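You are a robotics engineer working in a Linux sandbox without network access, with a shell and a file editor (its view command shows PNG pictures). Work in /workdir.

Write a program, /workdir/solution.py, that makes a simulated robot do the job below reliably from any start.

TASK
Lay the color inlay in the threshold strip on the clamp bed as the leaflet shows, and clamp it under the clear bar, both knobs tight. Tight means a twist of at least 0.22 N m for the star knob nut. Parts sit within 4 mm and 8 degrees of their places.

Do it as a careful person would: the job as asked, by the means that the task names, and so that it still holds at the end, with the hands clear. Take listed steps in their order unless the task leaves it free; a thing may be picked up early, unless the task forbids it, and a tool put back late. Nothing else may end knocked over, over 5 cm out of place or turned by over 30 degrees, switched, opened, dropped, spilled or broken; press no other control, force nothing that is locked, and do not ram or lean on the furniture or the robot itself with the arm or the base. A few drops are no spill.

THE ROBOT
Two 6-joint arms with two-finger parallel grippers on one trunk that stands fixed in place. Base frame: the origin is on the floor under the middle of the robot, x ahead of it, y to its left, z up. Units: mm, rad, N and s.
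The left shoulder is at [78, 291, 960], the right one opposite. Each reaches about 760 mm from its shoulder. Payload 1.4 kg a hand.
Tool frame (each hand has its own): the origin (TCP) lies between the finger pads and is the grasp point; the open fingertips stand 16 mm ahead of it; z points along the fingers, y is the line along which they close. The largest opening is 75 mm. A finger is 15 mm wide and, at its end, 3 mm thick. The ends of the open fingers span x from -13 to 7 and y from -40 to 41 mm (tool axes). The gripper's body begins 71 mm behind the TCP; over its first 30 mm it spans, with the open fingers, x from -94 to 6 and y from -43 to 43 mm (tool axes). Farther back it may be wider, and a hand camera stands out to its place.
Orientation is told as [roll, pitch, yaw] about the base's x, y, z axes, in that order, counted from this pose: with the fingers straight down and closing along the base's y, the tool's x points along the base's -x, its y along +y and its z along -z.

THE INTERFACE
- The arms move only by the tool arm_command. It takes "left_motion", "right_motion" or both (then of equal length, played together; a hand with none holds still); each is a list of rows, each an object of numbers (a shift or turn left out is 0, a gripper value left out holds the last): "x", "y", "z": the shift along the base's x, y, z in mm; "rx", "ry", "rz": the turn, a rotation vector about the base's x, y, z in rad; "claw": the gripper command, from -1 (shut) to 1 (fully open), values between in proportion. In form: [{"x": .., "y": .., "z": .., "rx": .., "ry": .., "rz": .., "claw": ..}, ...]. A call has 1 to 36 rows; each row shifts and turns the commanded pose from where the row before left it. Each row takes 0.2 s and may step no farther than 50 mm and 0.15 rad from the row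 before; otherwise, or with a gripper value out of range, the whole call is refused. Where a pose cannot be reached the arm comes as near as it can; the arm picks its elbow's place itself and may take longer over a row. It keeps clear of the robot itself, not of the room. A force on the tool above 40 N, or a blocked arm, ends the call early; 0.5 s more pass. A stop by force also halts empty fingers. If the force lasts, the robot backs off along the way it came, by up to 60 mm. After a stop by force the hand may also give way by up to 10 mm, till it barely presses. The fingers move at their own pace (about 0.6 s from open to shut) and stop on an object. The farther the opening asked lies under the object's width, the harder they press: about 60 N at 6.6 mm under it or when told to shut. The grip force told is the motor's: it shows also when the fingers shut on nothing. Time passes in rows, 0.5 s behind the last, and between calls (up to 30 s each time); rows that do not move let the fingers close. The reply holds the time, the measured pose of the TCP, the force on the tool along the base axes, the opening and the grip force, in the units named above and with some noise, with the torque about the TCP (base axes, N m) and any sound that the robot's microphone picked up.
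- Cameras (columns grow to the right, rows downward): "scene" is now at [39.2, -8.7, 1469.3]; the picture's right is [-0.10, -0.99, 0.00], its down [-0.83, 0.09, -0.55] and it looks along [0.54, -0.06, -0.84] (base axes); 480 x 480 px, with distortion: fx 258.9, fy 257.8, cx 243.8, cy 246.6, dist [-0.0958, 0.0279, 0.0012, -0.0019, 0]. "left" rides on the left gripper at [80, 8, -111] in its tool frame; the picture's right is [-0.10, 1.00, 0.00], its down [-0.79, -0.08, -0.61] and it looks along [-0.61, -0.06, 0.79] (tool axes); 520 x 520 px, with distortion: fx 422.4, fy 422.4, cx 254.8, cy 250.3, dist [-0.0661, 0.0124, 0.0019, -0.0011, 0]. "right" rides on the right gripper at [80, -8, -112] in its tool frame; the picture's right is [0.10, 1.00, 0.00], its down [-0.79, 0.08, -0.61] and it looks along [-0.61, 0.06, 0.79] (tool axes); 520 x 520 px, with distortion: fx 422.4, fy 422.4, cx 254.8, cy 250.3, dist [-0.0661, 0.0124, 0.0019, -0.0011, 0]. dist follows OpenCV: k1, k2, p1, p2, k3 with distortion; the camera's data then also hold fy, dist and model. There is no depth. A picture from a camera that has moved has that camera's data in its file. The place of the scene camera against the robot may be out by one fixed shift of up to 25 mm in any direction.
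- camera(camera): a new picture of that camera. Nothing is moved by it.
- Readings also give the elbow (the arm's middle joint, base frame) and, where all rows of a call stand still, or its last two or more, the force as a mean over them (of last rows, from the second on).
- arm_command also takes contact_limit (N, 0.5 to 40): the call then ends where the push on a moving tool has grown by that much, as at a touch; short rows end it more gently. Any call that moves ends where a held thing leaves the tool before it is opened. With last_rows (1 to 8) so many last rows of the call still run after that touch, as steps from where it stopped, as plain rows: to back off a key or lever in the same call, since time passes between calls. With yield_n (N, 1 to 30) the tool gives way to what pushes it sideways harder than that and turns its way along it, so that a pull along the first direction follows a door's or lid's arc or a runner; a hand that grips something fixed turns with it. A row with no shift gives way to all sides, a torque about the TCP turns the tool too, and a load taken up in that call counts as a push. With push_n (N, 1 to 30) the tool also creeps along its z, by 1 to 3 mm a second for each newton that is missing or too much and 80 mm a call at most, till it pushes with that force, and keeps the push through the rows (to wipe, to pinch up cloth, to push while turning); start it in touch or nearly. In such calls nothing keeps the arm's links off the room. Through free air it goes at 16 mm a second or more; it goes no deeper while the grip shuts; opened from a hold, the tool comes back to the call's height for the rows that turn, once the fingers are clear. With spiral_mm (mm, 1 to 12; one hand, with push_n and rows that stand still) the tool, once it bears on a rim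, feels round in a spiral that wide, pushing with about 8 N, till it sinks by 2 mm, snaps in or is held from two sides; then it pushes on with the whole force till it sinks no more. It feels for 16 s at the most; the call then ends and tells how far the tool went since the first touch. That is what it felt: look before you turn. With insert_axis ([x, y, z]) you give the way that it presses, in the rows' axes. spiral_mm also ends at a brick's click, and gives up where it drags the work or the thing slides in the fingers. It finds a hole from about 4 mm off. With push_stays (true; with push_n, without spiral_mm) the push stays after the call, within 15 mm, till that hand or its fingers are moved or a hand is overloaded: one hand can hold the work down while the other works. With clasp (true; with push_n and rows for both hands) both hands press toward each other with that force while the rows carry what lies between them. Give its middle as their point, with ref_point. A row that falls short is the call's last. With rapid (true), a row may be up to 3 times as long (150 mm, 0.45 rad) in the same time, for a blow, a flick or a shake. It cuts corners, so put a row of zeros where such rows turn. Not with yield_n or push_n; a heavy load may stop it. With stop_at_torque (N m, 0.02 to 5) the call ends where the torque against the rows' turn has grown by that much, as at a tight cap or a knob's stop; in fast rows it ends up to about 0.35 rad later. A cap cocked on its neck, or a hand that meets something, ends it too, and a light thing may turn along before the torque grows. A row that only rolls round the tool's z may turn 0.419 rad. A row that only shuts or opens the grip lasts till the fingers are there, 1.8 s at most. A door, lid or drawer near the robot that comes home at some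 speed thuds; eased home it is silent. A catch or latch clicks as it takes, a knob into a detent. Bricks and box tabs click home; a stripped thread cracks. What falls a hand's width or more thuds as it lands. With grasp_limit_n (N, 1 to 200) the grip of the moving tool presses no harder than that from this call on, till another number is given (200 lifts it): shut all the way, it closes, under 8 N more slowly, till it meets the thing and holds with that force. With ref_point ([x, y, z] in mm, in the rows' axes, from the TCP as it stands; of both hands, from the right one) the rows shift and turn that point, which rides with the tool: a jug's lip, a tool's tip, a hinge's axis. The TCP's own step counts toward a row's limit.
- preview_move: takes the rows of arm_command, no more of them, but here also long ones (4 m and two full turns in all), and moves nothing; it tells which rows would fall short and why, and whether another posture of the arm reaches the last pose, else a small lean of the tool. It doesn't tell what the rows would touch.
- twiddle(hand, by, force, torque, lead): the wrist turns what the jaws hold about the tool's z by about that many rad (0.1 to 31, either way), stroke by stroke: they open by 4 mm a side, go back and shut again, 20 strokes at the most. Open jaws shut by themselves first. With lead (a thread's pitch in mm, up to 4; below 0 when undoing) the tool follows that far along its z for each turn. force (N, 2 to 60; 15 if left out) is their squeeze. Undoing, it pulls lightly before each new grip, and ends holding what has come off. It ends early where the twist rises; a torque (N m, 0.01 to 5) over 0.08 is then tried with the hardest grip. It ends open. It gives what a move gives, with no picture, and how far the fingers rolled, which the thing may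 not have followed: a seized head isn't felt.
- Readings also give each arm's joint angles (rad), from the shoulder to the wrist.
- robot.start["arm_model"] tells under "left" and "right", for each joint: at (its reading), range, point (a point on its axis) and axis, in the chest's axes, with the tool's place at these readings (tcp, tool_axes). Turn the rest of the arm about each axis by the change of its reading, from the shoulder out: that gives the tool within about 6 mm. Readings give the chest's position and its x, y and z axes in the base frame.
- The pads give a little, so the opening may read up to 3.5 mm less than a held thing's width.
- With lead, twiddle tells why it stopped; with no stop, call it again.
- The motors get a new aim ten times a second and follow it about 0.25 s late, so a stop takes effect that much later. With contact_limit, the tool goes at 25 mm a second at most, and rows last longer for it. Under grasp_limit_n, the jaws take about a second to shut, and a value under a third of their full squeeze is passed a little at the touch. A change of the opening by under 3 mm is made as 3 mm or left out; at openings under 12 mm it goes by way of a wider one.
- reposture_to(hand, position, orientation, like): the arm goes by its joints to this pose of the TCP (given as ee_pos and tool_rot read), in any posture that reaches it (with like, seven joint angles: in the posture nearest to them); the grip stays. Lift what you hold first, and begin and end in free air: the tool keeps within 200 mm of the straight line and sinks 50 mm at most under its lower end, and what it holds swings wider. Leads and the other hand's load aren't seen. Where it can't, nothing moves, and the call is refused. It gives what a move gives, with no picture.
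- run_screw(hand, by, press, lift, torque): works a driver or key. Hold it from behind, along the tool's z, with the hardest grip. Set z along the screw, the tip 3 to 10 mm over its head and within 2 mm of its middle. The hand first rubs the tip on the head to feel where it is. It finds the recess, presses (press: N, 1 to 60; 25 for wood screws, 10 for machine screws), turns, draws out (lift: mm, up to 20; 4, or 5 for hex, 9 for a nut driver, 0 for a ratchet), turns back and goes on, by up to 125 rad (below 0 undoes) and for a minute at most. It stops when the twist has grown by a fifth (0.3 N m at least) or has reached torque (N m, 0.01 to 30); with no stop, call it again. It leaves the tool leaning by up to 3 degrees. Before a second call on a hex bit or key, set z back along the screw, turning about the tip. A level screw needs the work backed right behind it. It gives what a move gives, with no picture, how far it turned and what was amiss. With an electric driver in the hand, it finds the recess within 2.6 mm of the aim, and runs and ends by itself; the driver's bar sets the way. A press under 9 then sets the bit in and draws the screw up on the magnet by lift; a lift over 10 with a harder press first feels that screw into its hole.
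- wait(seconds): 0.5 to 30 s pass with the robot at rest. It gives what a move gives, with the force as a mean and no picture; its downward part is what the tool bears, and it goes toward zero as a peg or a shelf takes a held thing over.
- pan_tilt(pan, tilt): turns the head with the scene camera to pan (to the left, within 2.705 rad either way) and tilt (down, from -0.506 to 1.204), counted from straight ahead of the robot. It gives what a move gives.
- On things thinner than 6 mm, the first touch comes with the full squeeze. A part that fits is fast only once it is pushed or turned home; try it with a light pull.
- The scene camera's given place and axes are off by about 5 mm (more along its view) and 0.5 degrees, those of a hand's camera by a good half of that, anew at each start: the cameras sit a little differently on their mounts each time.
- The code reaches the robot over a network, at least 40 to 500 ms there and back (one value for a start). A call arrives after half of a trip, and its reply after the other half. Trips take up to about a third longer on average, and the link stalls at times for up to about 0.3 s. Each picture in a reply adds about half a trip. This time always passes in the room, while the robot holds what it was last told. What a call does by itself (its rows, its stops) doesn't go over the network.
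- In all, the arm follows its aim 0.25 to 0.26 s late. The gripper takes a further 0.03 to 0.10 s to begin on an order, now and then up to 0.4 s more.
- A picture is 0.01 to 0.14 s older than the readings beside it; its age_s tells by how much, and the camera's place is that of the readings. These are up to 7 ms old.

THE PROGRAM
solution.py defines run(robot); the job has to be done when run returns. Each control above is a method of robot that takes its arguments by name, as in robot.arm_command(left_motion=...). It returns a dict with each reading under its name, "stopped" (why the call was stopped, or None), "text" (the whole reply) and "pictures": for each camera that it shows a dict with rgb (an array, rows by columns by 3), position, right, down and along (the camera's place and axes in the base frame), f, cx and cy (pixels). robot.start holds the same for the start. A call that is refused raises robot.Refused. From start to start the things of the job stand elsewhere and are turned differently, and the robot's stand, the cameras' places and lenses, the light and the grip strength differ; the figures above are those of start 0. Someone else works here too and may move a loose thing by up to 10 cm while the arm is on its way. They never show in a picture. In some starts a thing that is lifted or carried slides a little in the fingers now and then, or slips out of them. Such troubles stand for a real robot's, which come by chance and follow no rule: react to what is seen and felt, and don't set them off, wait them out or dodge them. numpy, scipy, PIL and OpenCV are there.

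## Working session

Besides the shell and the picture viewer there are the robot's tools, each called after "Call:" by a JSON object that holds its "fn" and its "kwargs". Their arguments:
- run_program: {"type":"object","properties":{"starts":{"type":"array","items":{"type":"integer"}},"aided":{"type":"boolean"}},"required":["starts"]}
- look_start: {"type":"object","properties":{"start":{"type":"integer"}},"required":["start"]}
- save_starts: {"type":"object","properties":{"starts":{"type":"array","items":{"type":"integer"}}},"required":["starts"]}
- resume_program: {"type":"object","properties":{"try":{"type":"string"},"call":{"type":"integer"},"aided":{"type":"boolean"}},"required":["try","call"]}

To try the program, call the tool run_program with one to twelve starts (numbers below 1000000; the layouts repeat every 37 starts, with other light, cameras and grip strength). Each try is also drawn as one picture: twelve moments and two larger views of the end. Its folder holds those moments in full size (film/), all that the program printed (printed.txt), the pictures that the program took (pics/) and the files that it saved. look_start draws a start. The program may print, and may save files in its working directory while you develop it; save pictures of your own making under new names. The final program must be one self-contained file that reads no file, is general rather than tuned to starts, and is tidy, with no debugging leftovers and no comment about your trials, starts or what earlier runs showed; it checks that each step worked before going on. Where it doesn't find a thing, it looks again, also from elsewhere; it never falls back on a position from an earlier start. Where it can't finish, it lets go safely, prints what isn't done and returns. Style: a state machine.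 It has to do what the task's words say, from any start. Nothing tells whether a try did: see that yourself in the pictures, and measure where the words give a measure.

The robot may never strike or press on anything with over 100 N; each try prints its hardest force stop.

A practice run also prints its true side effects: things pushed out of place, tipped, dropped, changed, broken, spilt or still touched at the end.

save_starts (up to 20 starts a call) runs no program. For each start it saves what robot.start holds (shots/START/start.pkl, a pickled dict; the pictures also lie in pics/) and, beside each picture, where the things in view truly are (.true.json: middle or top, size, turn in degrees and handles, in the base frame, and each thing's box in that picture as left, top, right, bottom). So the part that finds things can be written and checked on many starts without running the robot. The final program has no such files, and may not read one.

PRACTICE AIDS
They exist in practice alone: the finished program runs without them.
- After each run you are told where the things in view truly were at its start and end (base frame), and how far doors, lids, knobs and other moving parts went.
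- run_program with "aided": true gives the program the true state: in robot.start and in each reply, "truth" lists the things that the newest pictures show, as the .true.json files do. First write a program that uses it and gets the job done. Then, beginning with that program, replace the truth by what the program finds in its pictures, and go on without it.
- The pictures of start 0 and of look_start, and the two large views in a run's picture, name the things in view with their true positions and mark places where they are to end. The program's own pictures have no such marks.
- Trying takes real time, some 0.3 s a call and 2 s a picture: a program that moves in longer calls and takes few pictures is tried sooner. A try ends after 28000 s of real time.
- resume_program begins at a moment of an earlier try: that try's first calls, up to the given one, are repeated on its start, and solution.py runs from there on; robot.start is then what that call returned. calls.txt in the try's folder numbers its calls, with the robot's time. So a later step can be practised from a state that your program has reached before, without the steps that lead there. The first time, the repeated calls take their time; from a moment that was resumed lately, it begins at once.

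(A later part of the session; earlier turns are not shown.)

```bash
cd /workdir && cat src/60_bench.py src/70_plan.py
```

```text
# ----------------------------------------------------------------- the bench

PARKED = np.array([-0.85, 0.08, 1.65, 1.35, math.pi / 2, -0.5])
FIRST_LOOKS = [((0, -20, 10), 430, 0, 0.3), ((0, -100, 10), 260, -1.2, 0.2), ((0, -100, 10), 250, 1.6, 0.5),
               ((-130, -40, 0), 380, 0, 0), ((130, -70, 0), 380, 0, 0.3), ((-110, -330, 0), 380, 0, 0),
               ((60, -330, 0), 380, 0, 0.1)]
SIGHT_LINE = unit([0.0, -0.28, 1.0])
TABLE_TOP = Solid(box(3000, 3000, -100, TABLE), 1e3)
LEAFLET = Solid([(x, y, z) for x, z in ((238, TABLE), (290, 280), (500, 280), (500, TABLE)) for y in (-330, 330)], 1e3)
TUB = Solid(np.add(box(240, 200, TABLE, 70), (175, 558, 0)), 1e3)
STUD_ROOM = [Solid(np.add(box(12, 12, 0, STUD_TOP), (0, y, 0)), 1e3) for y in (STUD_PLACE, -STUD_PLACE)]
FIXED = [(solid, np.eye(4)) for solid in (TABLE_TOP, LEAFLET, TUB, BOARD, BED, *STUD_ROOM)]


def finger_points(opening):
    points = []
    for z in (FINGER_LENGTH, 12, 6, 0, -7, -15, -25, -36, -54):
        far = np.interp(z, (-54, -36, 12.4, FINGER_LENGTH), (-68, -51, -7.5, -6.5))
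        thick = np.interp(z, (-54, -12, 13, FINGER_LENGTH), (25, 7.6, 3.3, 2.6))
        points += [(x, y, z) for x in np.linspace(far, 6, int((6 - far) / 9) + 2) for y in (0, thick)]
    return np.vstack(both_fingers(points, opening))


def hand_points(arm, opening):
    """Points on the hand's surface, in the tool frame."""
    body = np.stack(grid(np.linspace(-94, 6, 10), np.linspace(-43, 43, 9), [-71]), axis=1)
    wrist = np.stack(grid([-96, -44, 8], [-48, 0, 48], [-101, -150, -200]), axis=1)
    camera = apply(arm.mount, np.stack(grid([-22, 0, 22], [-22, 0, 22], [4, -40]), axis=1))
    return np.vstack([finger_points(opening), body, wrist, camera])


def clearance(poses, points, obstacles):
    """For each pose of a cloud of points, its least distance from the obstacles."""
    cloud = apply(poses.reshape(-1, 4, 4), points)
    low, high = cloud.min(axis=(0, 1)) - 60, cloud.max(axis=(0, 1)) + 60
    least = np.full(len(cloud), 60.0)
    for solid, T in obstacles:
        corners = apply(T, solid.corners)
        if np.all(corners.max(axis=0) > low) and np.all(corners.min(axis=0) < high):
            planes = solid.planes @ inverse(T)
            gaps = (cloud @ planes[:, :3].T + planes[:, 3]).max(axis=2) - solid.fillet
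            least = np.minimum(least, gaps.min(axis=1))
    return least.reshape(poses.shape[:-2])


def redness(colour):
    return np.log((colour[..., 0] + 4) / (colour[..., 1] + 4))


def warmth(colour):
    return np.log((colour[..., 0] + 4) / (colour[..., 2] + 4))


class Bench:
    """The board with its bed and loose things, as far as they are known, and the arms over it."""

    def __init__(self, robot):
        self.robot = robot
        self.arms = [Arm(robot, "left"), Arm(robot, "right")]
        self.things = [Thing(kind) for kind in (STRIP, *PIECES, *PIECES, BAR, KNOB, KNOB)]
        self.bed_redness, self.wood = {}, {}

    def all_of(self, kind):
        return [thing for thing in self.things if thing.kind is kind]

    def bodies(self, without=()):
        return [(solid, thing.T) for thing in self.things for solid in thing.kind.solids
                if thing.T is not None and thing not in without]

    def obstacles(self, without=()):
        return FIXED + self.bodies(without)

    def fixture_outline(self, camera):
        least_red = self.bed_redness[camera]

        def bed(inside, outside):
            red = redness(inside)
            return logistic(15 * (red - least_red)) * logistic(20 * (red - redness(outside) - 0.12))

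        def board(inside, outside):
            return logistic(25 * (warmth(inside) - warmth(outside) - 0.12)) * logistic(15 * (least_red - redness(inside)))

        def outline(view, eye, reach):
            parts = [(BED, bed, 1.5), (BOARD, board, 3.0)]
            if reach < 5 and np.linalg.norm(eye) < 450:
                parts += [(solid, None, 1.5) for solid in PINS + STUDS]
            covers = self.covers()
            for solid, likeness, margin in parts:
                points, tangents, out, _ = edge_points(solid, eye)
                keep = view.is_free(view.project(points))
                others = [cover for cover in covers if cover[0] is not solid and (likeness or cover[0] is not BED)]
                keep[keep] = unhidden(points[keep], eye, others, margin, margin + 2)
                yield points[keep], tangents[keep], out[keep], likeness

        return outline

    def search_bed(self, view, camera, T, doubt):
        """Finds the bed from afar as the red patch of the right shape."""
        red = redness(cv2.blur(view.image, (3, 3))) * (view.image[..., 0] > 60)
        found = []
        for least_red in (0.22, 0.28, 0.34, 0.40, 0.46, 0.52):
            for blob in blobs(view, red > least_red, 600)[:3]:
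                start = T
                if camera == "scene":
                    start = pose(view.on_level([blob.middle], BOARD_HEIGHT)[0], T[:3, :3])
                rough, cost = blob.fit(BED.corners * 1.01, start, doubt)
                if cost < 60:
                    self.bed_redness[camera] = float(np.median(red[blob.mask > 0])) - 0.13
                    fit = fit_edges([view], rough, self.fixture_outline(camera), doubt, (6, 4, 2, 2), start)
                    found.append((fit.count, self.bed_redness[camera], fit))
        if not found or max(f[0] for f in found) < 80:
            return None
        _, self.bed_redness[camera], fit = max(found, key=lambda f: f[0])
        return fit

    def find_bed(self):
        """Places the robot against the bench with the head's camera."""
        for head in (None, (0.0, 0.95), (0.35, 0.9), (-0.35, 0.9), (0.0, 0.7)):
            if head:
                self.robot.pan_tilt(pan=head[0], tilt=head[1])
            view = View(self.robot.camera(camera="scene")["pictures"]["scene"])
            record(view, "scene")  #dbg
            fit = self.search_bed(view, "scene", np.eye(4), spread(40, 40, 15, 0.012, 0.012, 0.15))
            if fit and fit.share > 0.65:
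                log("bed", fit.T[:3, 3], np.degrees(heading(fit.T)), fit.share, fit.count, self.bed_redness)  #dbg
                place = pose([*fit.T[:2, 3], (fit.T[2, 3] + BOARD_HEIGHT) / 2], rot_z(heading(fit.T)))
                for arm in self.arms:
                    arm.model = Calibration(arm.side, inverse(place))
                return
        raise Setback("the clamp bed is not in sight")

    def survey(self):
        """Teaches each arm where it truly is, and finds the loose things."""
        for arm in self.arms:
            mount, share = find_mount(arm, self.robot.start["pictures"][arm.name])
            if share > 0.4:
                arm.mount = mount
            start = arm.q
            arm.sweep(lambda shares: between(start, PARKED, shares))
        self.find_bed()
        views = []
        for arm in self.arms:
            for (x, y, z), away, yaw, slant in FIRST_LOOKS:
                view = self.look_at(arm, (x, y * arm.side, z), away, yaw * arm.side, slant)
                if view is not None:
                    self.notice(view)
                    views.append(view)
        for kind in (STRIP, BAR):
            self.all_of(kind)[0].T = match_slab([view for view in views if view.wood is not None], kind, self.covers())
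        self.search(self.things, None, views, rounds=1)

    def look(self, arm):
        """A picture from the hand, its place pinned down by the bed and board where they show."""
        view = View(self.robot.camera(camera=arm.name)["pictures"][arm.name])
        arm.model.last_miss = np.eye(4)
        hide_fingers(view, arm)
        view.T = arm.tool @ arm.mount
        self.carry(arm)
        to_origin = np.eye(6)
        to_origin[:3, 3:] = np.cross(np.eye(3), arm.tool[:3, 3])
        doubt = 2 * to_origin @ arm.model.doubt(arm.q) @ to_origin.T
        if arm.name in self.bed_redness:
            fit = self.follow_bed(view, arm.name, doubt)
        else:
            fit = self.search_bed(view, arm.name, np.eye(4), doubt)
        view.pinned = fit is not None and fit.count >= 25 and fit.share > 0.55
        before = arm.tool  #dbg
        if view.pinned:
            view.T = inverse(fit.T) @ view.T
            arm.model.learn(arm.q, view.T @ inverse(arm.mount), to_origin.T @ fit.information @ to_origin)
            self.carry(arm)
        self.weigh_light(view, arm.name)
        log("look", len(VIEWS), arm.name, fit and (round(fit.share, 2), fit.count), "at", arm.tool[:3, 3], "moved", show(offset(arm.tool, before)))  #dbg
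        record(view, arm.name, arm)  #dbg
        return view

    def covers(self, without=()):
        return [(solid, np.eye(4)) for solid in (BED, *STUDS)] + self.bodies(without)

    def in_sight(self, view, points, without=()):
        seen = view.is_free(view.project(points))
        seen[seen] = unhidden(points[seen], view.T[:3, 3], self.covers(without), 2.0, 0.0)
        return seen

    def weigh_light(self, view, camera):
        """Takes the board's wood as the picture's measure of colour, or else that of the last picture."""
        pixels = view.project(BARE_WOOD[self.in_sight(view, BARE_WOOD)])
        if len(pixels) > 25:
            self.wood[camera] = np.median(hues(view.sample(pixels[None])[0]), axis=0)
        view.wood = self.wood.get(camera)

    def follow_bed(self, view, camera, doubt):
        """Finds the bed and the board near where the arm's model puts them."""
        point = view.on_level([(view.size[0] / 2, 150)], 0)[0]
        J = np.c_[np.eye(3), -np.cross(np.eye(3), point)]
        pixels = math.sqrt(np.trace(J @ doubt @ J.T)) * view.focal[0] / np.linalg.norm(point - view.T[:3, 3])
        fits = []
        for widen in (1, 2.5):
            reaches = narrowing(min(50, widen * max(10, 2 * pixels)))
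            fits.append(fit_edges([view], np.eye(4), self.fixture_outline(camera), doubt * widen ** 2, reaches))
            if fits[0].share > 0.85:
                break
        return fits[-1] if fits[-1].share > fits[0].share + 0.04 else fits[0]

    @staticmethod
    def carry(arm):
        if arm.held:
            arm.held.T = arm.tool @ arm.in_hand

    def moving_points(self, arm, opening=None):
        points = hand_points(arm, arm.opening if opening is None else opening)
        if arm.held:
            points = np.vstack([points, apply(arm.in_hand, arm.held.kind.surface)])
        return points

    def travel(self, arm, T, opening=None, step=42.0):
        """Goes to T through free air, by the joints, lifting the shoulder as far as things require."""
        start, (end, reachable) = arm.aim, arm.model.joints(T)
        if not reachable:
            raise Setback(f"the {arm.name} arm does not reach there")
        points, obstacles = self.moving_points(arm), self.obstacles([arm.held])

        def joints(shares, lift):
            q = between(start, end + arm.lag.sag * bool(arm.held), logistic(9 * (shares - 0.5)) * 1.0225 - 0.01125 if lift else shares)
            q[:, 1] -= lift * np.sin(math.pi * shares) ** 0.7
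            return q

        shares, ways = np.linspace(0, 1, 25), []
        for lift in (0, 0.06, 0.12, 0.2, 0.3, 0.45):
            room = clearance(arm.model.tool(joints(shares, lift)), points, obstacles)
            wanted = np.minimum(22, np.minimum(room[0] + 90 * shares, room[-1] + 90 * (1 - shares)) - 4)
            ways.append((min(0, (room - wanted).min()), -lift))
            if ways[-1][0] == 0:
                break
        lift = -max(ways)[1]
        arm.sweep(lambda shares: joints(np.clip(shares, 0, 1), lift), step, opening)
        self.carry(arm)

    def park(self, arm):
        if abs(arm.q - PARKED).max() > 0.1:
            self.travel(arm, arm.model.tool(PARKED))

    def use(self, arm):
        """Clears the bench of the other arm."""
        self.park(self.other(arm))

    def other(self, arm):
        return self.arms[arm is self.arms[0]]

    def vantage(self, arm, point, away, yaw=None, slant=0.0, busy=None):
        """A pose from which the hand's camera has the point in sight, clear of a busy hand; or None."""
        yaws, leans, ranges = grid(degrees(-180, 170, 10), degrees(-45, 30, 7.5), away * np.array([1, 1.2, 1.45]))
        R = attitude(yaws, leans)
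        sight = R @ arm.mount[:3, :3] @ SIGHT_LINE
        eyes = point - ranges[:, None] * sight
        poses = pose(eyes - R @ arm.mount[:3, 3], R)
        q, usable = arm.model.joints(poses)
        cost = 2 * abs(np.arccos(-sight[:, 2]) - slant) + 3 * (ranges / away - 1)
        cost += 0.25 * np.linalg.norm(q - arm.q, axis=1) if yaw is None else abs(wrap(yaws - yaw))
        points, obstacles = self.moving_points(arm), self.obstacles([arm.held])
        if busy:
            hand = apply(busy.tool, hand_points(busy, busy.opening)[len(finger_points(0)):])
            usable &= ~Solid(hand, 1e3).hides(point, eyes, 15)
            cost += 1.5 * abs(sight @ np.cross(UP, busy.tool[:3, 1]))
            whole = np.vstack([apply(busy.tool, finger_points(busy.opening)), hand, apply(busy.model.base, shoulder(busy.side))])
            obstacles.append((Solid(whole, 1e3, fillet=45.0), np.eye(4)))
        for some in np.array_split(np.argsort(cost + 1e3 * ~usable)[:usable.sum()], 1 + usable.sum() // 40):
            if len(some) and len(clear := some[clearance(poses[some], points, obstacles) > 25]):
                return poses[clear[0]]
        return None

    def look_at(self, arm, point, away, yaw=None, slant=0.0):
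        T = self.vantage(arm, np.array(point, float), away, yaw, slant)
        if T is None:
            return None
        self.use(arm)
        self.travel(arm, T)
        return self.look(arm)

    def notice(self, view, wanted=None):
        """Brings the small loose parts up to date with a picture; the wanted one is measured anew."""
        if view.wood is None:
            return
        spots = [(colour, pixel, view.on_level([pixel], 6)[0]) for colour, pixel in seeds(view)]
        loose = [thing for thing in self.things if thing.kind.radius < 50 and not thing.laid and not thing.perched
                 and thing not in (arm.held for arm in self.arms)]
        for thing in loose:
            if thing.T is None:
                continue
            colour, sight = thing.kind.colour, view.T[:3, 3] - thing.middle
            seeded = any(np.linalg.norm(point - thing.middle) < 30 for other, _, point in spots if other == colour)
            plain = sight[2] > 0.6 * np.linalg.norm(sight) and self.shows_whole(view, thing.kind, thing.T, [thing])
            if thing is wanted or plain and not seeded:
                spots.append((colour, view.project(thing.middle + 5 * UP), thing.middle))
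                thing.forget()
        for colour, pixel, point in spots:
            missing = [thing for thing in loose if thing.T is None and thing.kind.colour == colour]
            if not missing or not self.in_sight(view, point[None])[0]:
                continue
            kinds = [kind for kind in (KNOB, *PIECES) if kind.colour == colour]
            worth, share, T, kind = max(((*match(view, kind, pixel), kind) for kind in kinds), key=lambda m: m[0])
            missing = [thing for thing in missing if thing.kind is kind]
            if missing and worth > 5 and share > 0.62 and self.shows_whole(view, kind, T):
                thing = min(missing, key=lambda t: 150 if t.last_place is None else np.linalg.norm(t.last_place - point))
                thing.T = T
                log("  found", kind.name, worth, share, thing.middle, np.degrees(heading(T)), np.degrees(tilt(T)))  #dbg

    def shows_whole(self, view, kind, T, without=()):
        near = np.linalg.norm(T[:3, 3] - view.T[:3, 3]) < 500
        return near and self.in_sight(view, apply(T, kind.surface), without).mean() > 0.9

    def search(self, things, near=None, views=(), rounds=3):
        """Looks over the bench, outward from near and from ever other sides, till the things are found."""
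        views = list(views)
        xs, ys = grid(np.arange(-200, 221, 30), np.arange(-480, 481, 30))
        cells = np.c_[xs, ys, 0 * xs + 3.0]
        cells = cells[clearance(pose(cells), np.zeros((1, 3)), [(BED, np.eye(4)), (TUB, np.eye(4))]) > 12]
        surround = np.array([(0, 0, 0), (22, 0, 0), (-22, 0, 0), (0, 22, 0), (0, -22, 0)])
        order = np.hypot(*((cells - (near if near is not None else (-20, 0, 0)))[:, :2] * (1, 0.6)).T)
        for away, slant, turn in ((400, 0.15, 0.0), (300, 0.45, 0.9), (260, 0.2, -0.9))[:rounds]:
            unseen, counted = np.ones(len(cells), bool), len(views) if turn else 0
            while True:
                for view in views[counted:]:
                    free = view.is_free(view.project(cells[:, None] + surround)).all(axis=1)
                    unseen &= ~(free & (np.linalg.norm(cells - view.T[:3, 3], axis=1) < 1.2 * away))
                if len(views) > counted:
                    for thing in things:
                        if thing.T is None and thing.kind.radius > 50:
                            thing.T = match_slab([v for v in views[-8:] if v.wood is not None], thing.kind, self.covers())
                counted = len(views)
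                if all(thing.T is not None for thing in things):
                    return
                if not unseen.any():
                    break
                first = np.argmin(order + 1e4 * ~unseen)
                group = unseen & (np.linalg.norm(cells - cells[first], axis=1) < 0.3 * away)
                unseen[first] = False
                point = cells[group].mean(axis=0)
                arm = self.nearest_arm(point)
                view = self.look_at(arm, point, away, turn * arm.side, slant)
                if view is not None:
                    self.notice(view)
                    views.append(view)

    def nearest_arm(self, point):
        return min(self.arms, key=lambda arm: np.linalg.norm(apply(arm.model.base, shoulder(arm.side)) - point))


# ----------------------------------------------------------------- planning grips

LEANS = degrees(-48, 48, 6)
FINGER_PROFILE = np.array([(x, 0, z) for z in np.arange(FINGER_LENGTH, -20, -1.0)
                           for x in np.arange(6, np.interp(z, (-36, 12.4, 17), (-51, -7.5, -6.5)) - 0.1, -0.5)])
STAGE = [np.array((x, y, 0.0)) for x in (-122, -145, -98) for y in range(-180, 181, 45)]

Grips = collections.namedtuple("Grips", "T opening cost flush")
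Plan = collections.namedtuple("Plan", "cost arm T opening flush")


def finger_end(lean):
    """The middle of what a leaning finger covers with its last 7 mm, at the height of its lowest point."""
    points = FINGER_PROFILE @ attitude(0, lean).T
    lowest = points[:, 2].min()
    covered = points[points[:, 2] < lowest + 7, 0]
    return (covered.min() + covered.max()) / 2, 0, lowest


FINGER_ENDS = np.array([finger_end(lean) for lean in LEANS])


def posture_cost(arm, poses):
    """Least for postures with the elbow bent, the wrist off its stops and a good view; infinite out of reach."""
    q, reachable = arm.model.joints(poses)
    near_stop = np.maximum(0.25 - np.minimum(q - JOINT_LOW, JOINT_HIGH - q), 0).sum(axis=-1)
    cost = 3 * np.maximum(1.05 - q[..., 2], 0) + 15 * np.maximum(0.85 - q[..., 2], 0) + 2 * np.maximum(q[..., 2] - 2.4, 0) + 3 * near_stop
    grazing = np.maximum(0.7 + poses[..., 2, :3] @ unit(15 * UP - arm.mount[:3, 3]), 0)
    return np.where(reachable, cost + 4 * grazing + 2 * (1 + poses[..., 2, 2]), np.inf)


def grips(thing):
    """Hand poses that close on the thing where it lies, flush with its sides or somewhat askew."""
    kind, found = thing.kind, []
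    cloud = apply(thing.T, kind.rim)
    for jaw in kind.jaws:
        x, y, z = thing.T[:3, :3] @ jaw.axis
        flip, lean, skew, slant, shift, depth = grid((1, -1), range(len(LEANS)), np.radians(jaw.skews),
                                                     np.radians((0, 10, -10, 20, -20)), jaw.shifts, (-1.5, 0.2, 3))
        roll = flip * np.arcsin(np.clip(z, -1, 1)) + slant
        bite = jaw.half_height + depth - 17 * abs(np.sin(slant))
        keep = (abs(roll) < 0.85) & (bite > 3) & ((skew == 0) & (slant == 0) | (shift == 0) | (kind.radius > 50))
        flip, lean, skew, slant, shift, depth, roll, bite = (a[keep] for a in (flip, lean, skew, slant, shift, depth, roll, bite))
        level = pose(apply(thing.T, jaw.centre + np.outer(shift, (1, 0, 0))), rot_z(np.arctan2(-flip * x, flip * y) + skew) @ rot_x(roll))
        T = level @ pose(-FINGER_ENDS[lean] - np.outer(depth, UP), attitude(0, LEANS[lean]))
        local = apply(inverse(level), cloud[::2])
        width = 2 * np.where(abs(local[..., 0]) < 18, abs(local[..., 1]), 0).max(axis=1)
        cost = 3 * abs(skew) + 4 * abs(slant) + 0.3 * abs(np.minimum(bite, 9.5) - 6.25) + abs(shift) / 50 + (not jaw.fit_to_lay)
        found.append((T, np.minimum(width + 12, FULL_OPENING), cost, (abs(skew) < 0.15) & (slant == 0) & jaw.fit_to_lay))
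    return Grips(*(np.concatenate(column) for column in zip(*found)))


def hand_room(arm, poses, openings, obstacles):
    """The least distance of the hand from the obstacles, for each pose and its opening."""
    room, openings = np.zeros(len(poses)), np.broadcast_to(np.ceil(np.divide(openings, 3)) * 3, len(poses))
    for opening in np.unique(openings):
        room[openings == opening] = clearance(poses[openings == opening], hand_points(arm, opening), obstacles)
    return room


def room_cost(room, least=0.8):
    return np.where(room > least, 0.5 * np.maximum(2.5 - room, 0), np.inf)


def cheapest(cost, count):
    order = np.argsort(cost)[:count]
    return order[np.isfinite(cost[order])]


class Planner:
    """Chooses hands and grips that bring a thing to its goal, by way of the board's front if need be."""

    def __init__(self, bench, thing, goal):
        self.bench, self.thing, self.kind, self.goal = bench, thing, thing.kind, goal
        self.goals = goal @ pose(R=rot_z(np.arange(0, math.tau - 0.1, 0.26 if self.kind is KNOB else self.kind.period)))
        self.failed, self.onward = [], None

    def laying(self, arm, in_hand):
        """For each pose of the thing in the hand: the cost of laying it down at the goal, and which goal that is."""
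        poses = self.goals[:, None] @ inverse(in_hand)
        cost = posture_cost(arm, poses)
        width = 2 * abs(apply(in_hand[0], self.kind.rim)[:, 1]).max() if self.kind is KNOB else 2 * self.kind.corners[:, 1].max()
        neighbours = [thing for thing in self.bench.things if thing.laid and thing.kind in PIECES and self.kind in PIECES]
        can = np.isfinite(cost)
        if can.any():
            obstacles = self.bench.obstacles([self.thing, *neighbours])
            cost[can] += room_cost(hand_room(arm, poses[can], min(width, 40 if self.kind is KNOB else 99) + 6, obstacles), -0.3)
        if neighbours and can.any():
            bodies = [(thing.kind.solids[0], thing.T) for thing in neighbours]
            cost[can] += 0.8 * np.clip(0.5 - clearance(poses[can], finger_points(PIECE_WIDTH - 4), bodies), 0, 2.5)
            cost[can] += room_cost(hand_room(arm, poses[can], PIECE_WIDTH + 6, bodies))
        return cost.min(axis=0), self.goals[cost.argmin(axis=0)]

    def stage_places(self):
        """Free places at the board's front, and the cost of going on from each at each heading."""
        yaws = degrees(0, 345, 15)
        poses = pose(np.array(STAGE)[:, None], rot_z(yaws))
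        room = clearance(poses, self.kind.surface + 2 * UP, self.bench.bodies([self.thing]) + [(BED, np.eye(4))])
        cost = np.where(room > 14, np.maximum(45 - room, 0) / 15, np.inf)
        cost[off_board(apply(poses, self.kind.corners)).max(axis=-1) > -3] = np.inf
        if self.onward is None:
            upright = Thing(self.kind)
            upright.T = np.eye(4)
            options, self.onward = grips(upright), np.full(cost.shape, 8.0)
            use = options.flush & (options.T[:, 2, 2] < -0.8) & (options.cost < 1.2)
            for arm in self.bench.arms:
                laying = self.laying(arm, inverse(options.T[use]))[0] + options.cost[use]
                for k in cheapest(laying, 24):
                    self.onward = np.minimum(self.onward, laying[k] + posture_cost(arm, poses @ options.T[use][k]))
        return cost + self.onward

    def staging(self, arm, in_hand):
        """For each pose of the thing in the hand: the cost of putting it down at the front, and the hand's pose for that."""
        places = self.stage_places()
        attitudes = attitude(*grid(degrees(-180, 165, 15), degrees(-42, 42, 14), degrees(-45, 45, 15)))
        best_cost, best_pose = np.full(len(in_hand), np.inf), np.zeros_like(in_hand)
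        R = attitudes[:, None] @ in_hand[:, :3, :3]
        tip = np.arccos(np.clip(R[..., 2, 2], -1, 1))
        righting = rot_exp(unit(np.cross(R[..., 2], UP)) * np.where(tip < 0.2, tip, 0)[..., None])
        R, hand = righting @ R, righting @ attitudes[:, None]
        tip = np.where(tip < 0.2, 0, tip)
        turn = np.rint(np.degrees(np.arctan2(R[..., 1, 0] - R[..., 0, 1], R[..., 0, 0] + R[..., 1, 1])) / 15).astype(int) % 24
        under = (R[..., 2, :] @ self.kind.corners.T).min(axis=-1)
        grip = (R @ (inverse(in_hand)[:, :3, 3:] - self.kind.middle[:, None] * (1, ))) [..., 0]
        fall = np.maximum(1.5 - (grip[..., 2] + R[..., 2, :] @ self.kind.middle - under + (hand[..., 2, :] @ finger_points(40).T).min(axis=-1)), 0)
        grip[..., 2] += R[..., 2, :] @ self.kind.middle - under + fall
        own = 4 * tip + 6 * logistic(10 * (tip - 0.85)) + 0.3 * fall
        for place in cheapest(places.min(axis=1), 6):
            reach = posture_cost(arm, pose(STAGE[place] + 15 * UP, attitudes))
            cost = own + reach[:, None] + places[place][turn]
            for _ in range(3):
                k, n = cost.argmin(axis=0), np.arange(len(in_hand))
                poses = pose(STAGE[place] + grip[k, n], hand[k, n])
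                total = cost[k, n] - np.where(np.isfinite(cost[k, n]), reach[k], 0) + posture_cost(arm, poses)
                total += room_cost(hand_room(arm, poses, 45, self.bench.obstacles([self.thing])), 0.2)
                better = total < best_cost
                best_cost[better], best_pose[better] = total[better], poses[better]
                cost[k, n] = np.inf
        return best_cost, best_pose

    def pick(self, hovering=None):
        """The best grip on the thing where it lies, or None; a hand that hovers over it is preferred."""
        options, plans, candidates = grips(self.thing), [], []
        obstacles = self.bench.obstacles([self.thing])
        for arm in self.bench.arms:
            cost = options.cost + posture_cost(arm, options.T)
            if hovering:
                cost += np.minimum(np.linalg.norm(offset(options.T, arm.tool)[:, 3:], axis=1), 1) if arm is hovering else 1
            for failed in self.failed:
                cost += 2.0 * (np.linalg.norm(offset(options.T, failed) * (0.03, 0.03, 0.03, 1, 1, 1), axis=1) < 0.4)
            some = cheapest(cost, 700)
            if len(some):
                cost[some] += room_cost(hand_room(arm, options.T[some], options.opening[some], obstacles))
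                some = some[cheapest(cost[some], 700)]
                candidates.append((arm, some, cost))
                direct = some[options.flush[some]][:250]
                if len(direct):
                    total = cost[direct] + self.laying(arm, inverse(options.T[direct]) @ self.thing.T)[0]
                    plans.append((total.min(), arm, direct[total.argmin()], True))
        if min([plan[0] for plan in plans], default=np.inf) > 4:
            for arm, some, cost in candidates:
                some = some[:: 1 + len(some) // 90]
                if len(some):
                    total = 2.5 + cost[some] + self.staging(arm, inverse(options.T[some]) @ self.thing.T)[0]
                    plans.append((total.min(), arm, some[total.argmin()], False))
        cost, arm, k, direct = min(plans, key=lambda plan: plan[0], default=(np.inf, None, None, False))
        return Plan(cost, arm, options.T[k], options.opening[k], direct) if np.isfinite(cost) else None
```

```bash
cd /workdir && cat src/30_view.py src/40_things.py src/50_fit.py
```

```text
# ----------------------------------------------------------------- pictures


def hues(colour):
    """Red and blue against green, and the brightness of green, all as logarithms."""
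    logs = np.log(colour + 4)
    return np.stack([logs[..., 0] - logs[..., 1], logs[..., 2] - logs[..., 1], logs[..., 1]], axis=-1)


class View:
    """One picture, with the pose of its camera and the pixels that the hand leaves free."""

    def __init__(self, picture, T=None):
        self.image = picture["rgb"].astype(np.float32)
        self.size = self.image.shape[1::-1]
        self.focal = np.array([picture["f"], picture.get("fy", picture["f"])], float)
        self.centre = np.array([picture["cx"], picture["cy"]], float)
        self.dist = np.array(picture.get("dist", np.zeros(5)), float)
        u, _, vt = np.linalg.svd(np.array([picture["right"], picture["down"], picture["along"]], float).T)
        self.told = pose(picture["position"], u @ vt)
        self.T = self.told if T is None else T
        self.free = np.ones(self.image.shape[:2], np.uint8)
        self.wood = None

    def pixels(self, local):
        """Pixels of points in the camera's frame; those out of sight land far outside."""
        depth = np.maximum(local[..., 2], 1e-3)
        x, y = np.clip(local[..., 0] / depth, -1.6, 1.6), np.clip(local[..., 1] / depth, -1.6, 1.6)
        k1, k2, p1, p2, k3 = self.dist
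        r2 = x * x + y * y
        k = 1 + r2 * (k1 + r2 * (k2 + r2 * k3))
        bent = [x * k + 2 * p1 * x * y + p2 * (r2 + 2 * x * x), y * k + p1 * (r2 + 2 * y * y) + 2 * p2 * x * y]
        return np.stack(bent, axis=-1) * self.focal + self.centre

    def project(self, points):
        return self.pixels(apply(inverse(self.T), points))

    def rays(self, pixels):
        """Sight lines in the camera's frame, scaled to a depth of one."""
        K = np.array([[self.focal[0], 0, self.centre[0]], [0, self.focal[1], self.centre[1]], [0, 0, 1]])
        flat = cv2.undistortPoints(np.array(pixels, float).reshape(-1, 1, 2), K, self.dist).reshape(-1, 2)
        return np.c_[flat, np.ones(len(flat))]

    def on_level(self, pixels, z):
        d = self.rays(pixels) @ self.T[:3, :3].T
        return self.T[:3, 3] + d * ((z - self.T[2, 3]) / np.minimum(d[:, 2], -1e-3))[:, None]

    def is_free(self, pixels, border=4):
        u, v = np.moveaxis(np.rint(pixels).astype(int), -1, 0)
        inside = (u >= border) & (v >= border) & (u < self.size[0] - border) & (v < self.size[1] - border)
        return inside & (self.free[v * inside, u * inside] > 0)

    def sample(self, pixels, image=None):
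        at = np.asarray(pixels, np.float32)
        image = self.image if image is None else image
        return cv2.remap(image, at[..., 0], at[..., 1], cv2.INTER_LINEAR, borderMode=cv2.BORDER_REPLICATE)


def edge_points(solid, eye, creases=False):
    """The outline of a solid as seen from eye: points, tangents, outward directions, crease flags."""
    sight = unit(solid.points - eye)
    a, b = -(solid.face_a * sight).sum(1), -(solid.face_b * sight).sum(1)
    crease = np.minimum(a, b) > 0.15
    keep = ((a > 0) != (b > 0)) | (crease & creases)
    out = unit(np.cross(solid.tangents, sight))
    out *= np.where((out * (solid.face_a + solid.face_b)).sum(1) < 0, -1, 1)[:, None]
    points = solid.points + solid.fillet * out
    return points[keep], solid.tangents[keep], out[keep], crease[keep]


def find_edges(view, T, points, tangents, out, reach, likeness=None, gap=2.5):
    """Searches across each model edge point for the picture's edge.

    Returns the points that were in sight, the lines found (in the camera's frame, scaled so that
    line . point / depth is a distance in pixels) and the strength of each edge.
    """
    M = inverse(view.T) @ T
    at = view.pixels(apply(M, points))
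    along = unit(view.pixels(apply(M, points + 0.2 * tangents)) - at)
    across = along[:, ::-1] * [1, -1]
    across *= np.where((across * (view.pixels(apply(M, points + 0.2 * out)) - at)).sum(1) < 0, -1, 1)[:, None]
    seen = view.is_free(at) & (apply(M, points)[:, 2] > 20)
    if not seen.any():
        return np.zeros((0, 3)), np.zeros((0, 3)), np.zeros(0)
    points, at, along, across = points[seen], at[seen], along[seen], across[seen]
    pad = int(2 * gap)
    steps = np.arange(-int(2 * reach) - pad, int(2 * reach) + pad + 1) / 2
    probes = at[:, None] + steps[:, None] * across[:, None]
    profile = sum(view.sample(probes + k * along[:, None]) for k in (-1.5, -0.5, 0.5, 1.5)) / 4
    n = len(steps)
    slope = np.linalg.norm(profile[:, pad + 2:n - pad + 2] - profile[:, pad - 2:n - pad - 2], axis=2)
    score = np.minimum(slope, 40 + 0.15 * slope) * view.is_free(probes[:, pad:-pad], 2)
    if likeness is not None:
        score = score * likeness(profile[:, :-2 * pad], profile[:, 2 * pad:])
    score[:, 1:-1] *= (slope[:, 1:-1] >= slope[:, :-2]) & (slope[:, 1:-1] >= slope[:, 2:])
    steps = steps[pad:-pad]
    best = 1 + np.argmax((score * np.exp(-0.5 * (steps / reach) ** 2))[:, 1:-1], axis=1)
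    rows = np.arange(len(best))
    before, peak, after = (slope[rows, best + k] for k in (-1, 0, 1))
    fine = np.clip(0.25 * (before - after) / np.minimum(before - 2 * peak + after, -1e-6), -0.25, 0.25)
    found = at + (steps[best] + fine)[:, None] * across
    lines = np.cross(view.rays(found), view.rays(found + along))
    lines *= view.focal[0] / np.linalg.norm(lines[:, :2], axis=1, keepdims=True)
    return points, lines, score[rows, best]


def edge_errors(M, points, lines):
    """Pixel distances of model points from their lines, and the derivatives by nudged(M, x)."""
    arm = points @ M[:3, :3].T
    local = arm + M[:3, 3]
    errors = (lines * local).sum(1) / local[:, 2]
    slope = (lines - errors[:, None] * UP) / local[:, 2:]
    return errors, np.c_[slope, np.cross(arm, slope)]




# ----------------------------------------------------------------- the things of the job
# The bench frame has the base's axes, and its origin on the board under the middle of the bed.
# Each thing's own frame has its length along x and its origin in the middle of its underside.

BOARD_HEIGHT, TABLE = 752.0, -12.0
BED_TOP, STUD_TOP, STUD_PLACE, STUD_RADIUS = 20.0, 60.3, 152.3, 4.0
STRIP_SIZE, GROOVE_SIZE = (264.0, 56.0, 12.0), (241.4, 30.6, 3.0)
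GROOVE_FLOOR = STRIP_SIZE[2] - GROOVE_SIZE[2]
BAR_SIZE = (336.0, 34.0, 12.0)
PIECE_WIDTH, PIECE_HEIGHT, JOINT = 29.6, 12.1, 0.2
KNOB_HEIGHT, HUB_HEIGHT, HUB_RADIUS, LOBE_RADIUS = 23.0, 13.0, 10.0, 19.5
ACROSS = pose(R=rot_z(-math.pi / 2))
HALF_TURN = pose(R=rot_z(math.pi))

BED = Solid(box(92.5, 340.8, 3.4, BED_TOP - 1.8), 4.0, fillet=1.8)
BOARD = Solid(np.add(box(310.0, 800.0, TABLE, 0.0), (-20, 0, 0)), 6.0)
PINS = [Solid(lathe([(4, BED_TOP), (4, BED_TOP + 4.5), (2, BED_TOP + 7.8)], centre), 1.5)
        for centre in [(0, 136.9), (0, -136.9), *itertools.product((-32.7, 32.7), (-95.2, 95.2))]]
STUDS = [Solid(lathe([(STUD_RADIUS, BED_TOP), (STUD_RADIUS, STUD_TOP - 1.5), (3, STUD_TOP)], (0, y)), 2.0)
         for y in (STUD_PLACE, -STUD_PLACE)]

# The leaflet's pattern, in the order of laying: for the left half of the groove, each piece's
# middle and the ends of its far and near sides. The right half is the same, turned half round.
PATTERN = [
    ("black", -105, (-15, 15), (-15, 3)),
    ("pink", -84, (-6, 18), (-18, 6)),
    ("green", -60, (-6, 6), (-18, 18)),
    ("brown", -36, (-18, 18), (-6, 6)),
    ("blue", -12, (-6, 18), (-18, 6)),
]

# Hues of level faces against the board's wood, and what is added on a side, over wood or table.
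HUES = {
    "wood": (0, 0, -0.1), "shaded wood": (0.04, -0.12, -0.9), "table": (-0.15, 0.23, -0.15),
    "orange": (0.55, -0.4, -0.5), "white": (-0.13, 0.22, 0.3), "black": (-0.11, 0.21, -0.8),
    "pink": (0.1, 0.19, 0.0), "green": (-0.27, -0.12, -0.12), "brown": (0.2, -0.02, -0.45),
    "blue": (-0.36, 0.46, -0.26),
}
SHADES = np.array([(0.15, -0.2, -0.85), (0.02, -0.03, -0.85)])
HUE_WEIGHTS = np.array([1.0, 1.0, 0.3])


Jaw = collections.namedtuple("Jaw", "axis centre half_height shifts skews fit_to_lay")


class Kind:
    """The shape and colour of a loose part, the ways in which it can lie and the ways to grip it."""

    def __init__(self, name, colour, solids, downs, period, jaws, force):
        self.name, self.colour, self.solids, self.period = name, colour, solids, period
        self.jaws, self.force = jaws, force
        self.corners = np.vstack([solid.corners for solid in solids])
        self.height = self.corners[:, 2].max()
        self.radius = np.linalg.norm(self.corners[:, :2], axis=1).max()
        self.middle = self.height / 2 * UP
        self.rim = np.vstack([self.corners, *(solid.points for solid in solids)])
        self.surface = np.vstack([self.corners[::1 + len(self.corners) // 20], self.rim[len(self.corners)::3]])
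        self.edged = solids
        turns = np.cross(downs, -UP) + (1e-9, 0, 0)
        self.rests = rot_exp(unit(turns) * np.arccos(unit(downs) @ -UP)[:, None])
        ups = self.rests[:, 2]
        self.crowns = self.middle + 0.9 * ups * (ups @ (self.corners - self.middle).T).max(axis=1, keepdims=True)

    def likeness(self, colours, wood):
        """From 0 to 1, how well the colours suit some face of this kind."""
        off, misfits = (hues(colours) - wood - HUES[self.colour]) * HUE_WEIGHTS, []
        for shade in SHADES * HUE_WEIGHTS:
            depth = np.clip(off @ shade / (shade @ shade), -0.2, 1.3)
            misfits.append(((off - depth[..., None] * shade) ** 2).sum(-1))
        return np.exp(-(np.minimum(*misfits) / 0.17 ** 2) ** 2)


class Piece(Kind):
    def __init__(self, colour, middle, far, near):
        half, level = PIECE_WIDTH / 2, PIECE_HEIGHT / 2
        outline = np.array([(far[0], half), (far[1], half), (near[1], -half), (near[0], -half)], float)
        outline[:, 0] += JOINT * np.array([1, -1, -1, 1])
        sides = unit((np.roll(outline, -1, axis=0) - outline) @ [(0, 1, 0), (-1, 0, 0)])
        period = math.pi if far[0] == -near[1] else math.tau
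        centre = np.r_[max(far[0], near[0]) + min(far[1], near[1]), 0, 2 * level] / 2
        jaws = [Jaw(sides[0], centre, level, (-2.5, 0, 2.5), (0, 12, -12, 22, -22), True),
                Jaw(unit(sides[1] - sides[3]), centre * (0.5, 1, 1), level, (0,), (0, 12, -12), False),
                Jaw(UP, centre, 12, (0,), (0, 15, -15, 30, -30), False)]
        solid = Solid(prism(outline, 0, PIECE_HEIGHT), 3.0)
        super().__init__(colour + " piece", colour, [solid], [-UP, UP, *sides], period, jaws, 14)
        outward = (GROOVE_SIZE[0] - 240) / 2 + 2 * JOINT * (middle + 120) / 24
        seat = pose((middle - outward, 0, GROOVE_FLOOR))
        self.seats = [seat, HALF_TURN @ seat]
        self.long_side = 1 if far[1] - far[0] >= near[1] - near[0] else -1
        self.slant = (far[0] - near[0]) / (2 * half)


class Knob(Kind):
    def __init__(self):
        turns = degrees(-20, 20, 8)
        lobe = (LOBE_RADIUS - 2.2 + 2.2 * np.cos(6 * turns))[:, None] * np.stack([np.cos(turns), np.sin(turns)], axis=1)
        pair = np.array(prism([*lobe, *-lobe], HUB_HEIGHT, KNOB_HEIGHT))
        star = [Solid(pair @ rot_z(turn), 4.0, beyond=16.3) for turn in degrees(0, 120, 60)]
        hub = Solid(lathe([(HUB_RADIUS, 0), (HUB_RADIUS, HUB_HEIGHT)], sides=12), 20.0)
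        centre = (HUB_HEIGHT + KNOB_HEIGHT) / 2 * UP
        jaws = [Jaw(rot_z(turn)[:, 0], centre, 5, (0,), (0, 12, -12), True) for turn in degrees(30, 150, 60)]
        downs = [-UP, UP, (0, 1, 0), (0, 0.88, -0.47)]
        super().__init__("knob", "black", [*star, hub], downs, math.pi / 3, jaws, 20)
        self.edged = star


class Slab(Kind):
    def __init__(self, name, colour, size):
        shifts = np.arange(-size[0] / 2 + 12, size[0] / 2, (size[0] - 24) / 12)
        jaws = [Jaw(np.eye(3)[1], size[2] / 2 * UP, size[2] / 2, shifts, (0, 8, -8), True)]
        super().__init__(name, colour, [Solid(box(*size[:2], 0, size[2]), 3.0)], [-UP], math.pi, jaws, 45)
        self.size = size


class Strip(Slab):
    def __init__(self):
        super().__init__("strip", "white", STRIP_SIZE)
        (length, width, height), (long, wide, _) = STRIP_SIZE, GROOVE_SIZE
        rims = [np.add(box(length, (width - wide) / 2, 0, height), (0, k * (width + wide) / 4, 0)) for k in (1, -1)]
        rims += [np.add(box((length - long) / 2, width, 0, height), (k * (length + long) / 4, 0, 0)) for k in (1, -1)]
        self.edged = [self.solids[0], Solid(box(long, wide, GROOVE_FLOOR, height), 3.1).hollowed()]
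        self.solids = [Solid(corners, 1e3) for corners in (box(length, width, 0, GROOVE_FLOOR), *rims)]


def tint(hue):
    """The green that the clear bar adds to both the wood and the table."""
    return hue @ (-0.837, -0.546, 0.0)


class Thing:
    """A loose part, with its pose on the bench where that is known."""

    def __init__(self, kind):
        self.kind, self.T, self.last_place, self.laid = kind, None, None, False

    def forget(self):
        if self.T is not None:
            self.last_place = self.middle
        self.T, self.laid = None, False

    @property
    def middle(self):
        return apply(self.T, self.kind.middle)

    @property
    def perched(self):
        return self.T is not None and self.middle[2] > BED_TOP


PIECES = [Piece(*row) for row in PATTERN]
KNOB, STRIP, BAR = Knob(), Strip(), Slab("bar", None, BAR_SIZE)

# One finger, with y counted outward from its pad.
FINGER_OUTER = np.array([[5.64, 3.22, 13.17], [5.84, 7.55, -11.96], [6.13, 24.87, -53.99]])
FINGER_INNER = np.array([[-7.49, -0.52, 12.38], [-51.3, 2.24, -35.8]])
FINGER_TIP = np.array([[4.22, 0.21, 16.97], [4.92, 2.03, 18.02]])
FINGER_LENGTH = 17.0


def both_fingers(points, opening):
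    points = np.asarray(points, float) + (0, opening / 2, 0)
    return points, points * (1, -1, 1)


# ----------------------------------------------------------------- fitting shapes to pictures

Fit = collections.namedtuple("Fit", "T information share count")


def spread(*sigmas):
    return np.diag(np.array(sigmas, float) ** 2)


def narrowing(reach):
    return [*np.geomspace(reach, 2, 1 + int(math.log2(reach))), 2]


def fit_edges(views, T, outline, doubt, reaches, centre=None):
    """Moves a shape from pose T until its outline lies on the edges in the pictures.

    outline(view, eye, reach) yields (points, tangents, outward directions, likeness) in the shape's
    frame. doubt is the covariance of the pose about centre. The share of the fit is the part of
    the outline in sight that found its edge.
    """
    centre, prior = T if centre is None else centre, np.linalg.inv(doubt)
    information, share, count = np.zeros((6, 6)), 0.0, 0
    for reach in reaches:
        matches, expected = [], 0
        for view in views:
            eye = apply(inverse(T), view.T[:3, 3])
            for points, tangents, out, likeness in outline(view, eye, reach):
                points, lines, strength = find_edges(view, T, points, tangents, out, reach, likeness)
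                expected += len(points)
                matches.append((view.T, points[strength > 6], lines[strength > 6]))
        if sum(len(points) for _, points, _ in matches) < 6:
            return Fit(T, np.zeros((6, 6)), 0.0, 0)
        for _ in range(4):
            errors, slopes = [], []
            for camera, points, lines in matches:
                e, J = edge_errors(inverse(camera) @ T, points, lines)
                errors.append(e)
                slopes.append(J @ np.kron(np.eye(2), camera[:3, :3].T))
            e, J = np.concatenate(errors), np.vstack(slopes)
            w = 1 / (1 + (e / max(0.6, reach / 3)) ** 2) / max(1.8, reach / 3) ** 2
            information = J.T @ (J * w[:, None])
            T = nudged(T, -np.linalg.solve(information + prior, J.T @ (w * e) + prior @ offset(T, centre)))
        count = int((abs(e) < 1.2).sum())
        share = count / expected
    return Fit(T, information, share, count)


DIRECTIONS = np.stack([np.cos(degrees(0, 345, 15)), np.sin(degrees(0, 345, 15))])


def extent(points):
    """How far a cloud of picture points reaches in each direction."""
    return (points @ DIRECTIONS).max(axis=-2)


class Blob:
    """A patch of one colour, by its extent on the camera's undistorted picture plane."""

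    def __init__(self, view, mask):
        contour = max(cv2.findContours(mask, cv2.RETR_EXTERNAL, cv2.CHAIN_APPROX_NONE)[0], key=len)
        self.view, self.mask, self.area = view, mask, int(mask.sum())
        rim = contour[:, 0].astype(float)
        reach = view.rays(rim)[:, :2] @ DIRECTIONS * view.focal[0]
        self.extent = reach.max(axis=0) + 0.4
        self.whole = view.is_free(rim[reach.argmax(axis=0)] + 3 * DIRECTIONS.T, 1)
        self.middle = np.argwhere(mask).mean(axis=0)[::-1]

    def errors(self, corners, T):
        """By how many pixels the shape at T oversteps the patch; where that is cut off, only falling short counts."""
        local = apply(inverse(self.view.T) @ T, corners)
        over = extent(local[..., :2] / np.maximum(local[..., 2:], 10)) * self.view.focal[0] - self.extent
        return np.where(self.whole, over, np.minimum(over, 0))

    def fit(self, corners, T, doubt):
        root = np.linalg.cholesky(doubt)

        def residuals(z):
            return np.r_[self.errors(corners, nudged(T, root @ z)) / 1.5, z]

        best = least_squares(residuals, np.zeros(6), loss="soft_l1", max_nfev=25)
        return nudged(T, root @ best.x), best.cost


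def blobs(view, mask, smallest):
    mask = cv2.morphologyEx(mask.astype(np.uint8) & view.free, cv2.MORPH_OPEN, np.ones((3, 3), np.uint8))
    count, labels, stats, _ = cv2.connectedComponentsWithStats(mask, connectivity=4)
    found = [Blob(view, (labels == k).astype(np.uint8)) for k in range(1, count) if stats[k, 4] >= smallest]
    return sorted(found, key=lambda blob: -blob.area)


def finger_outline(opening):
    shares = np.linspace(0.15, 0.85, 12)
    edges = [(*FINGER_OUTER[:2], (0, 1, 0), shares), (*FINGER_OUTER[1:], (0, 1, 0), shares),
             (*FINGER_INNER, (0, -1, 0), shares), (*FINGER_TIP, (0, 0, 1), (0.4, 0.6))]
    points = np.vstack([between(a, b, s) for a, b, _, s in edges])
    tangents = np.vstack([np.tile(unit(b - a), (len(s), 1)) for a, b, _, s in edges])
    out = np.vstack([np.tile(o, (len(s), 1)) for _, _, o, s in edges])

    def darker_inside(inside, outside):
        return np.clip((outside.sum(-1) - inside.sum(-1)) / 150, 0, 1) * (inside.max(-1) < 110)

    parts = [np.vstack(both_fingers(a, w)) for a, w in ((points, opening), (tangents, 0), (out, 0))]
    return lambda view, eye, reach: [(*parts, darker_inside)]


def find_mount(arm, picture):
    """Where the camera sits on the hand, from where it sees the open fingers."""
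    view = View(picture, np.eye(4))
    doubt = spread(3, 3, 3, 0.002, 0.002, 0.002)
    fit = fit_edges([view], inverse(arm.told_mount), finger_outline(arm.opening), doubt, (22, 14, 8, 4, 3))
    return inverse(fit.T), fit.share


def hide_fingers(view, arm):
    covered = np.zeros_like(view.free)
    finger = np.vstack([FINGER_TIP, FINGER_OUTER, [(6, 32, -70), (-60, 2, -60)], FINGER_INNER[::-1]])
    for corners in both_fingers(finger, arm.opening):
        cv2.fillPoly(covered, [np.int32(view.pixels(apply(inverse(arm.mount), corners)))], 1)
    covered[372:] = 1
    view.free = 1 - cv2.dilate(covered, np.ones((9, 9), np.uint8))
```

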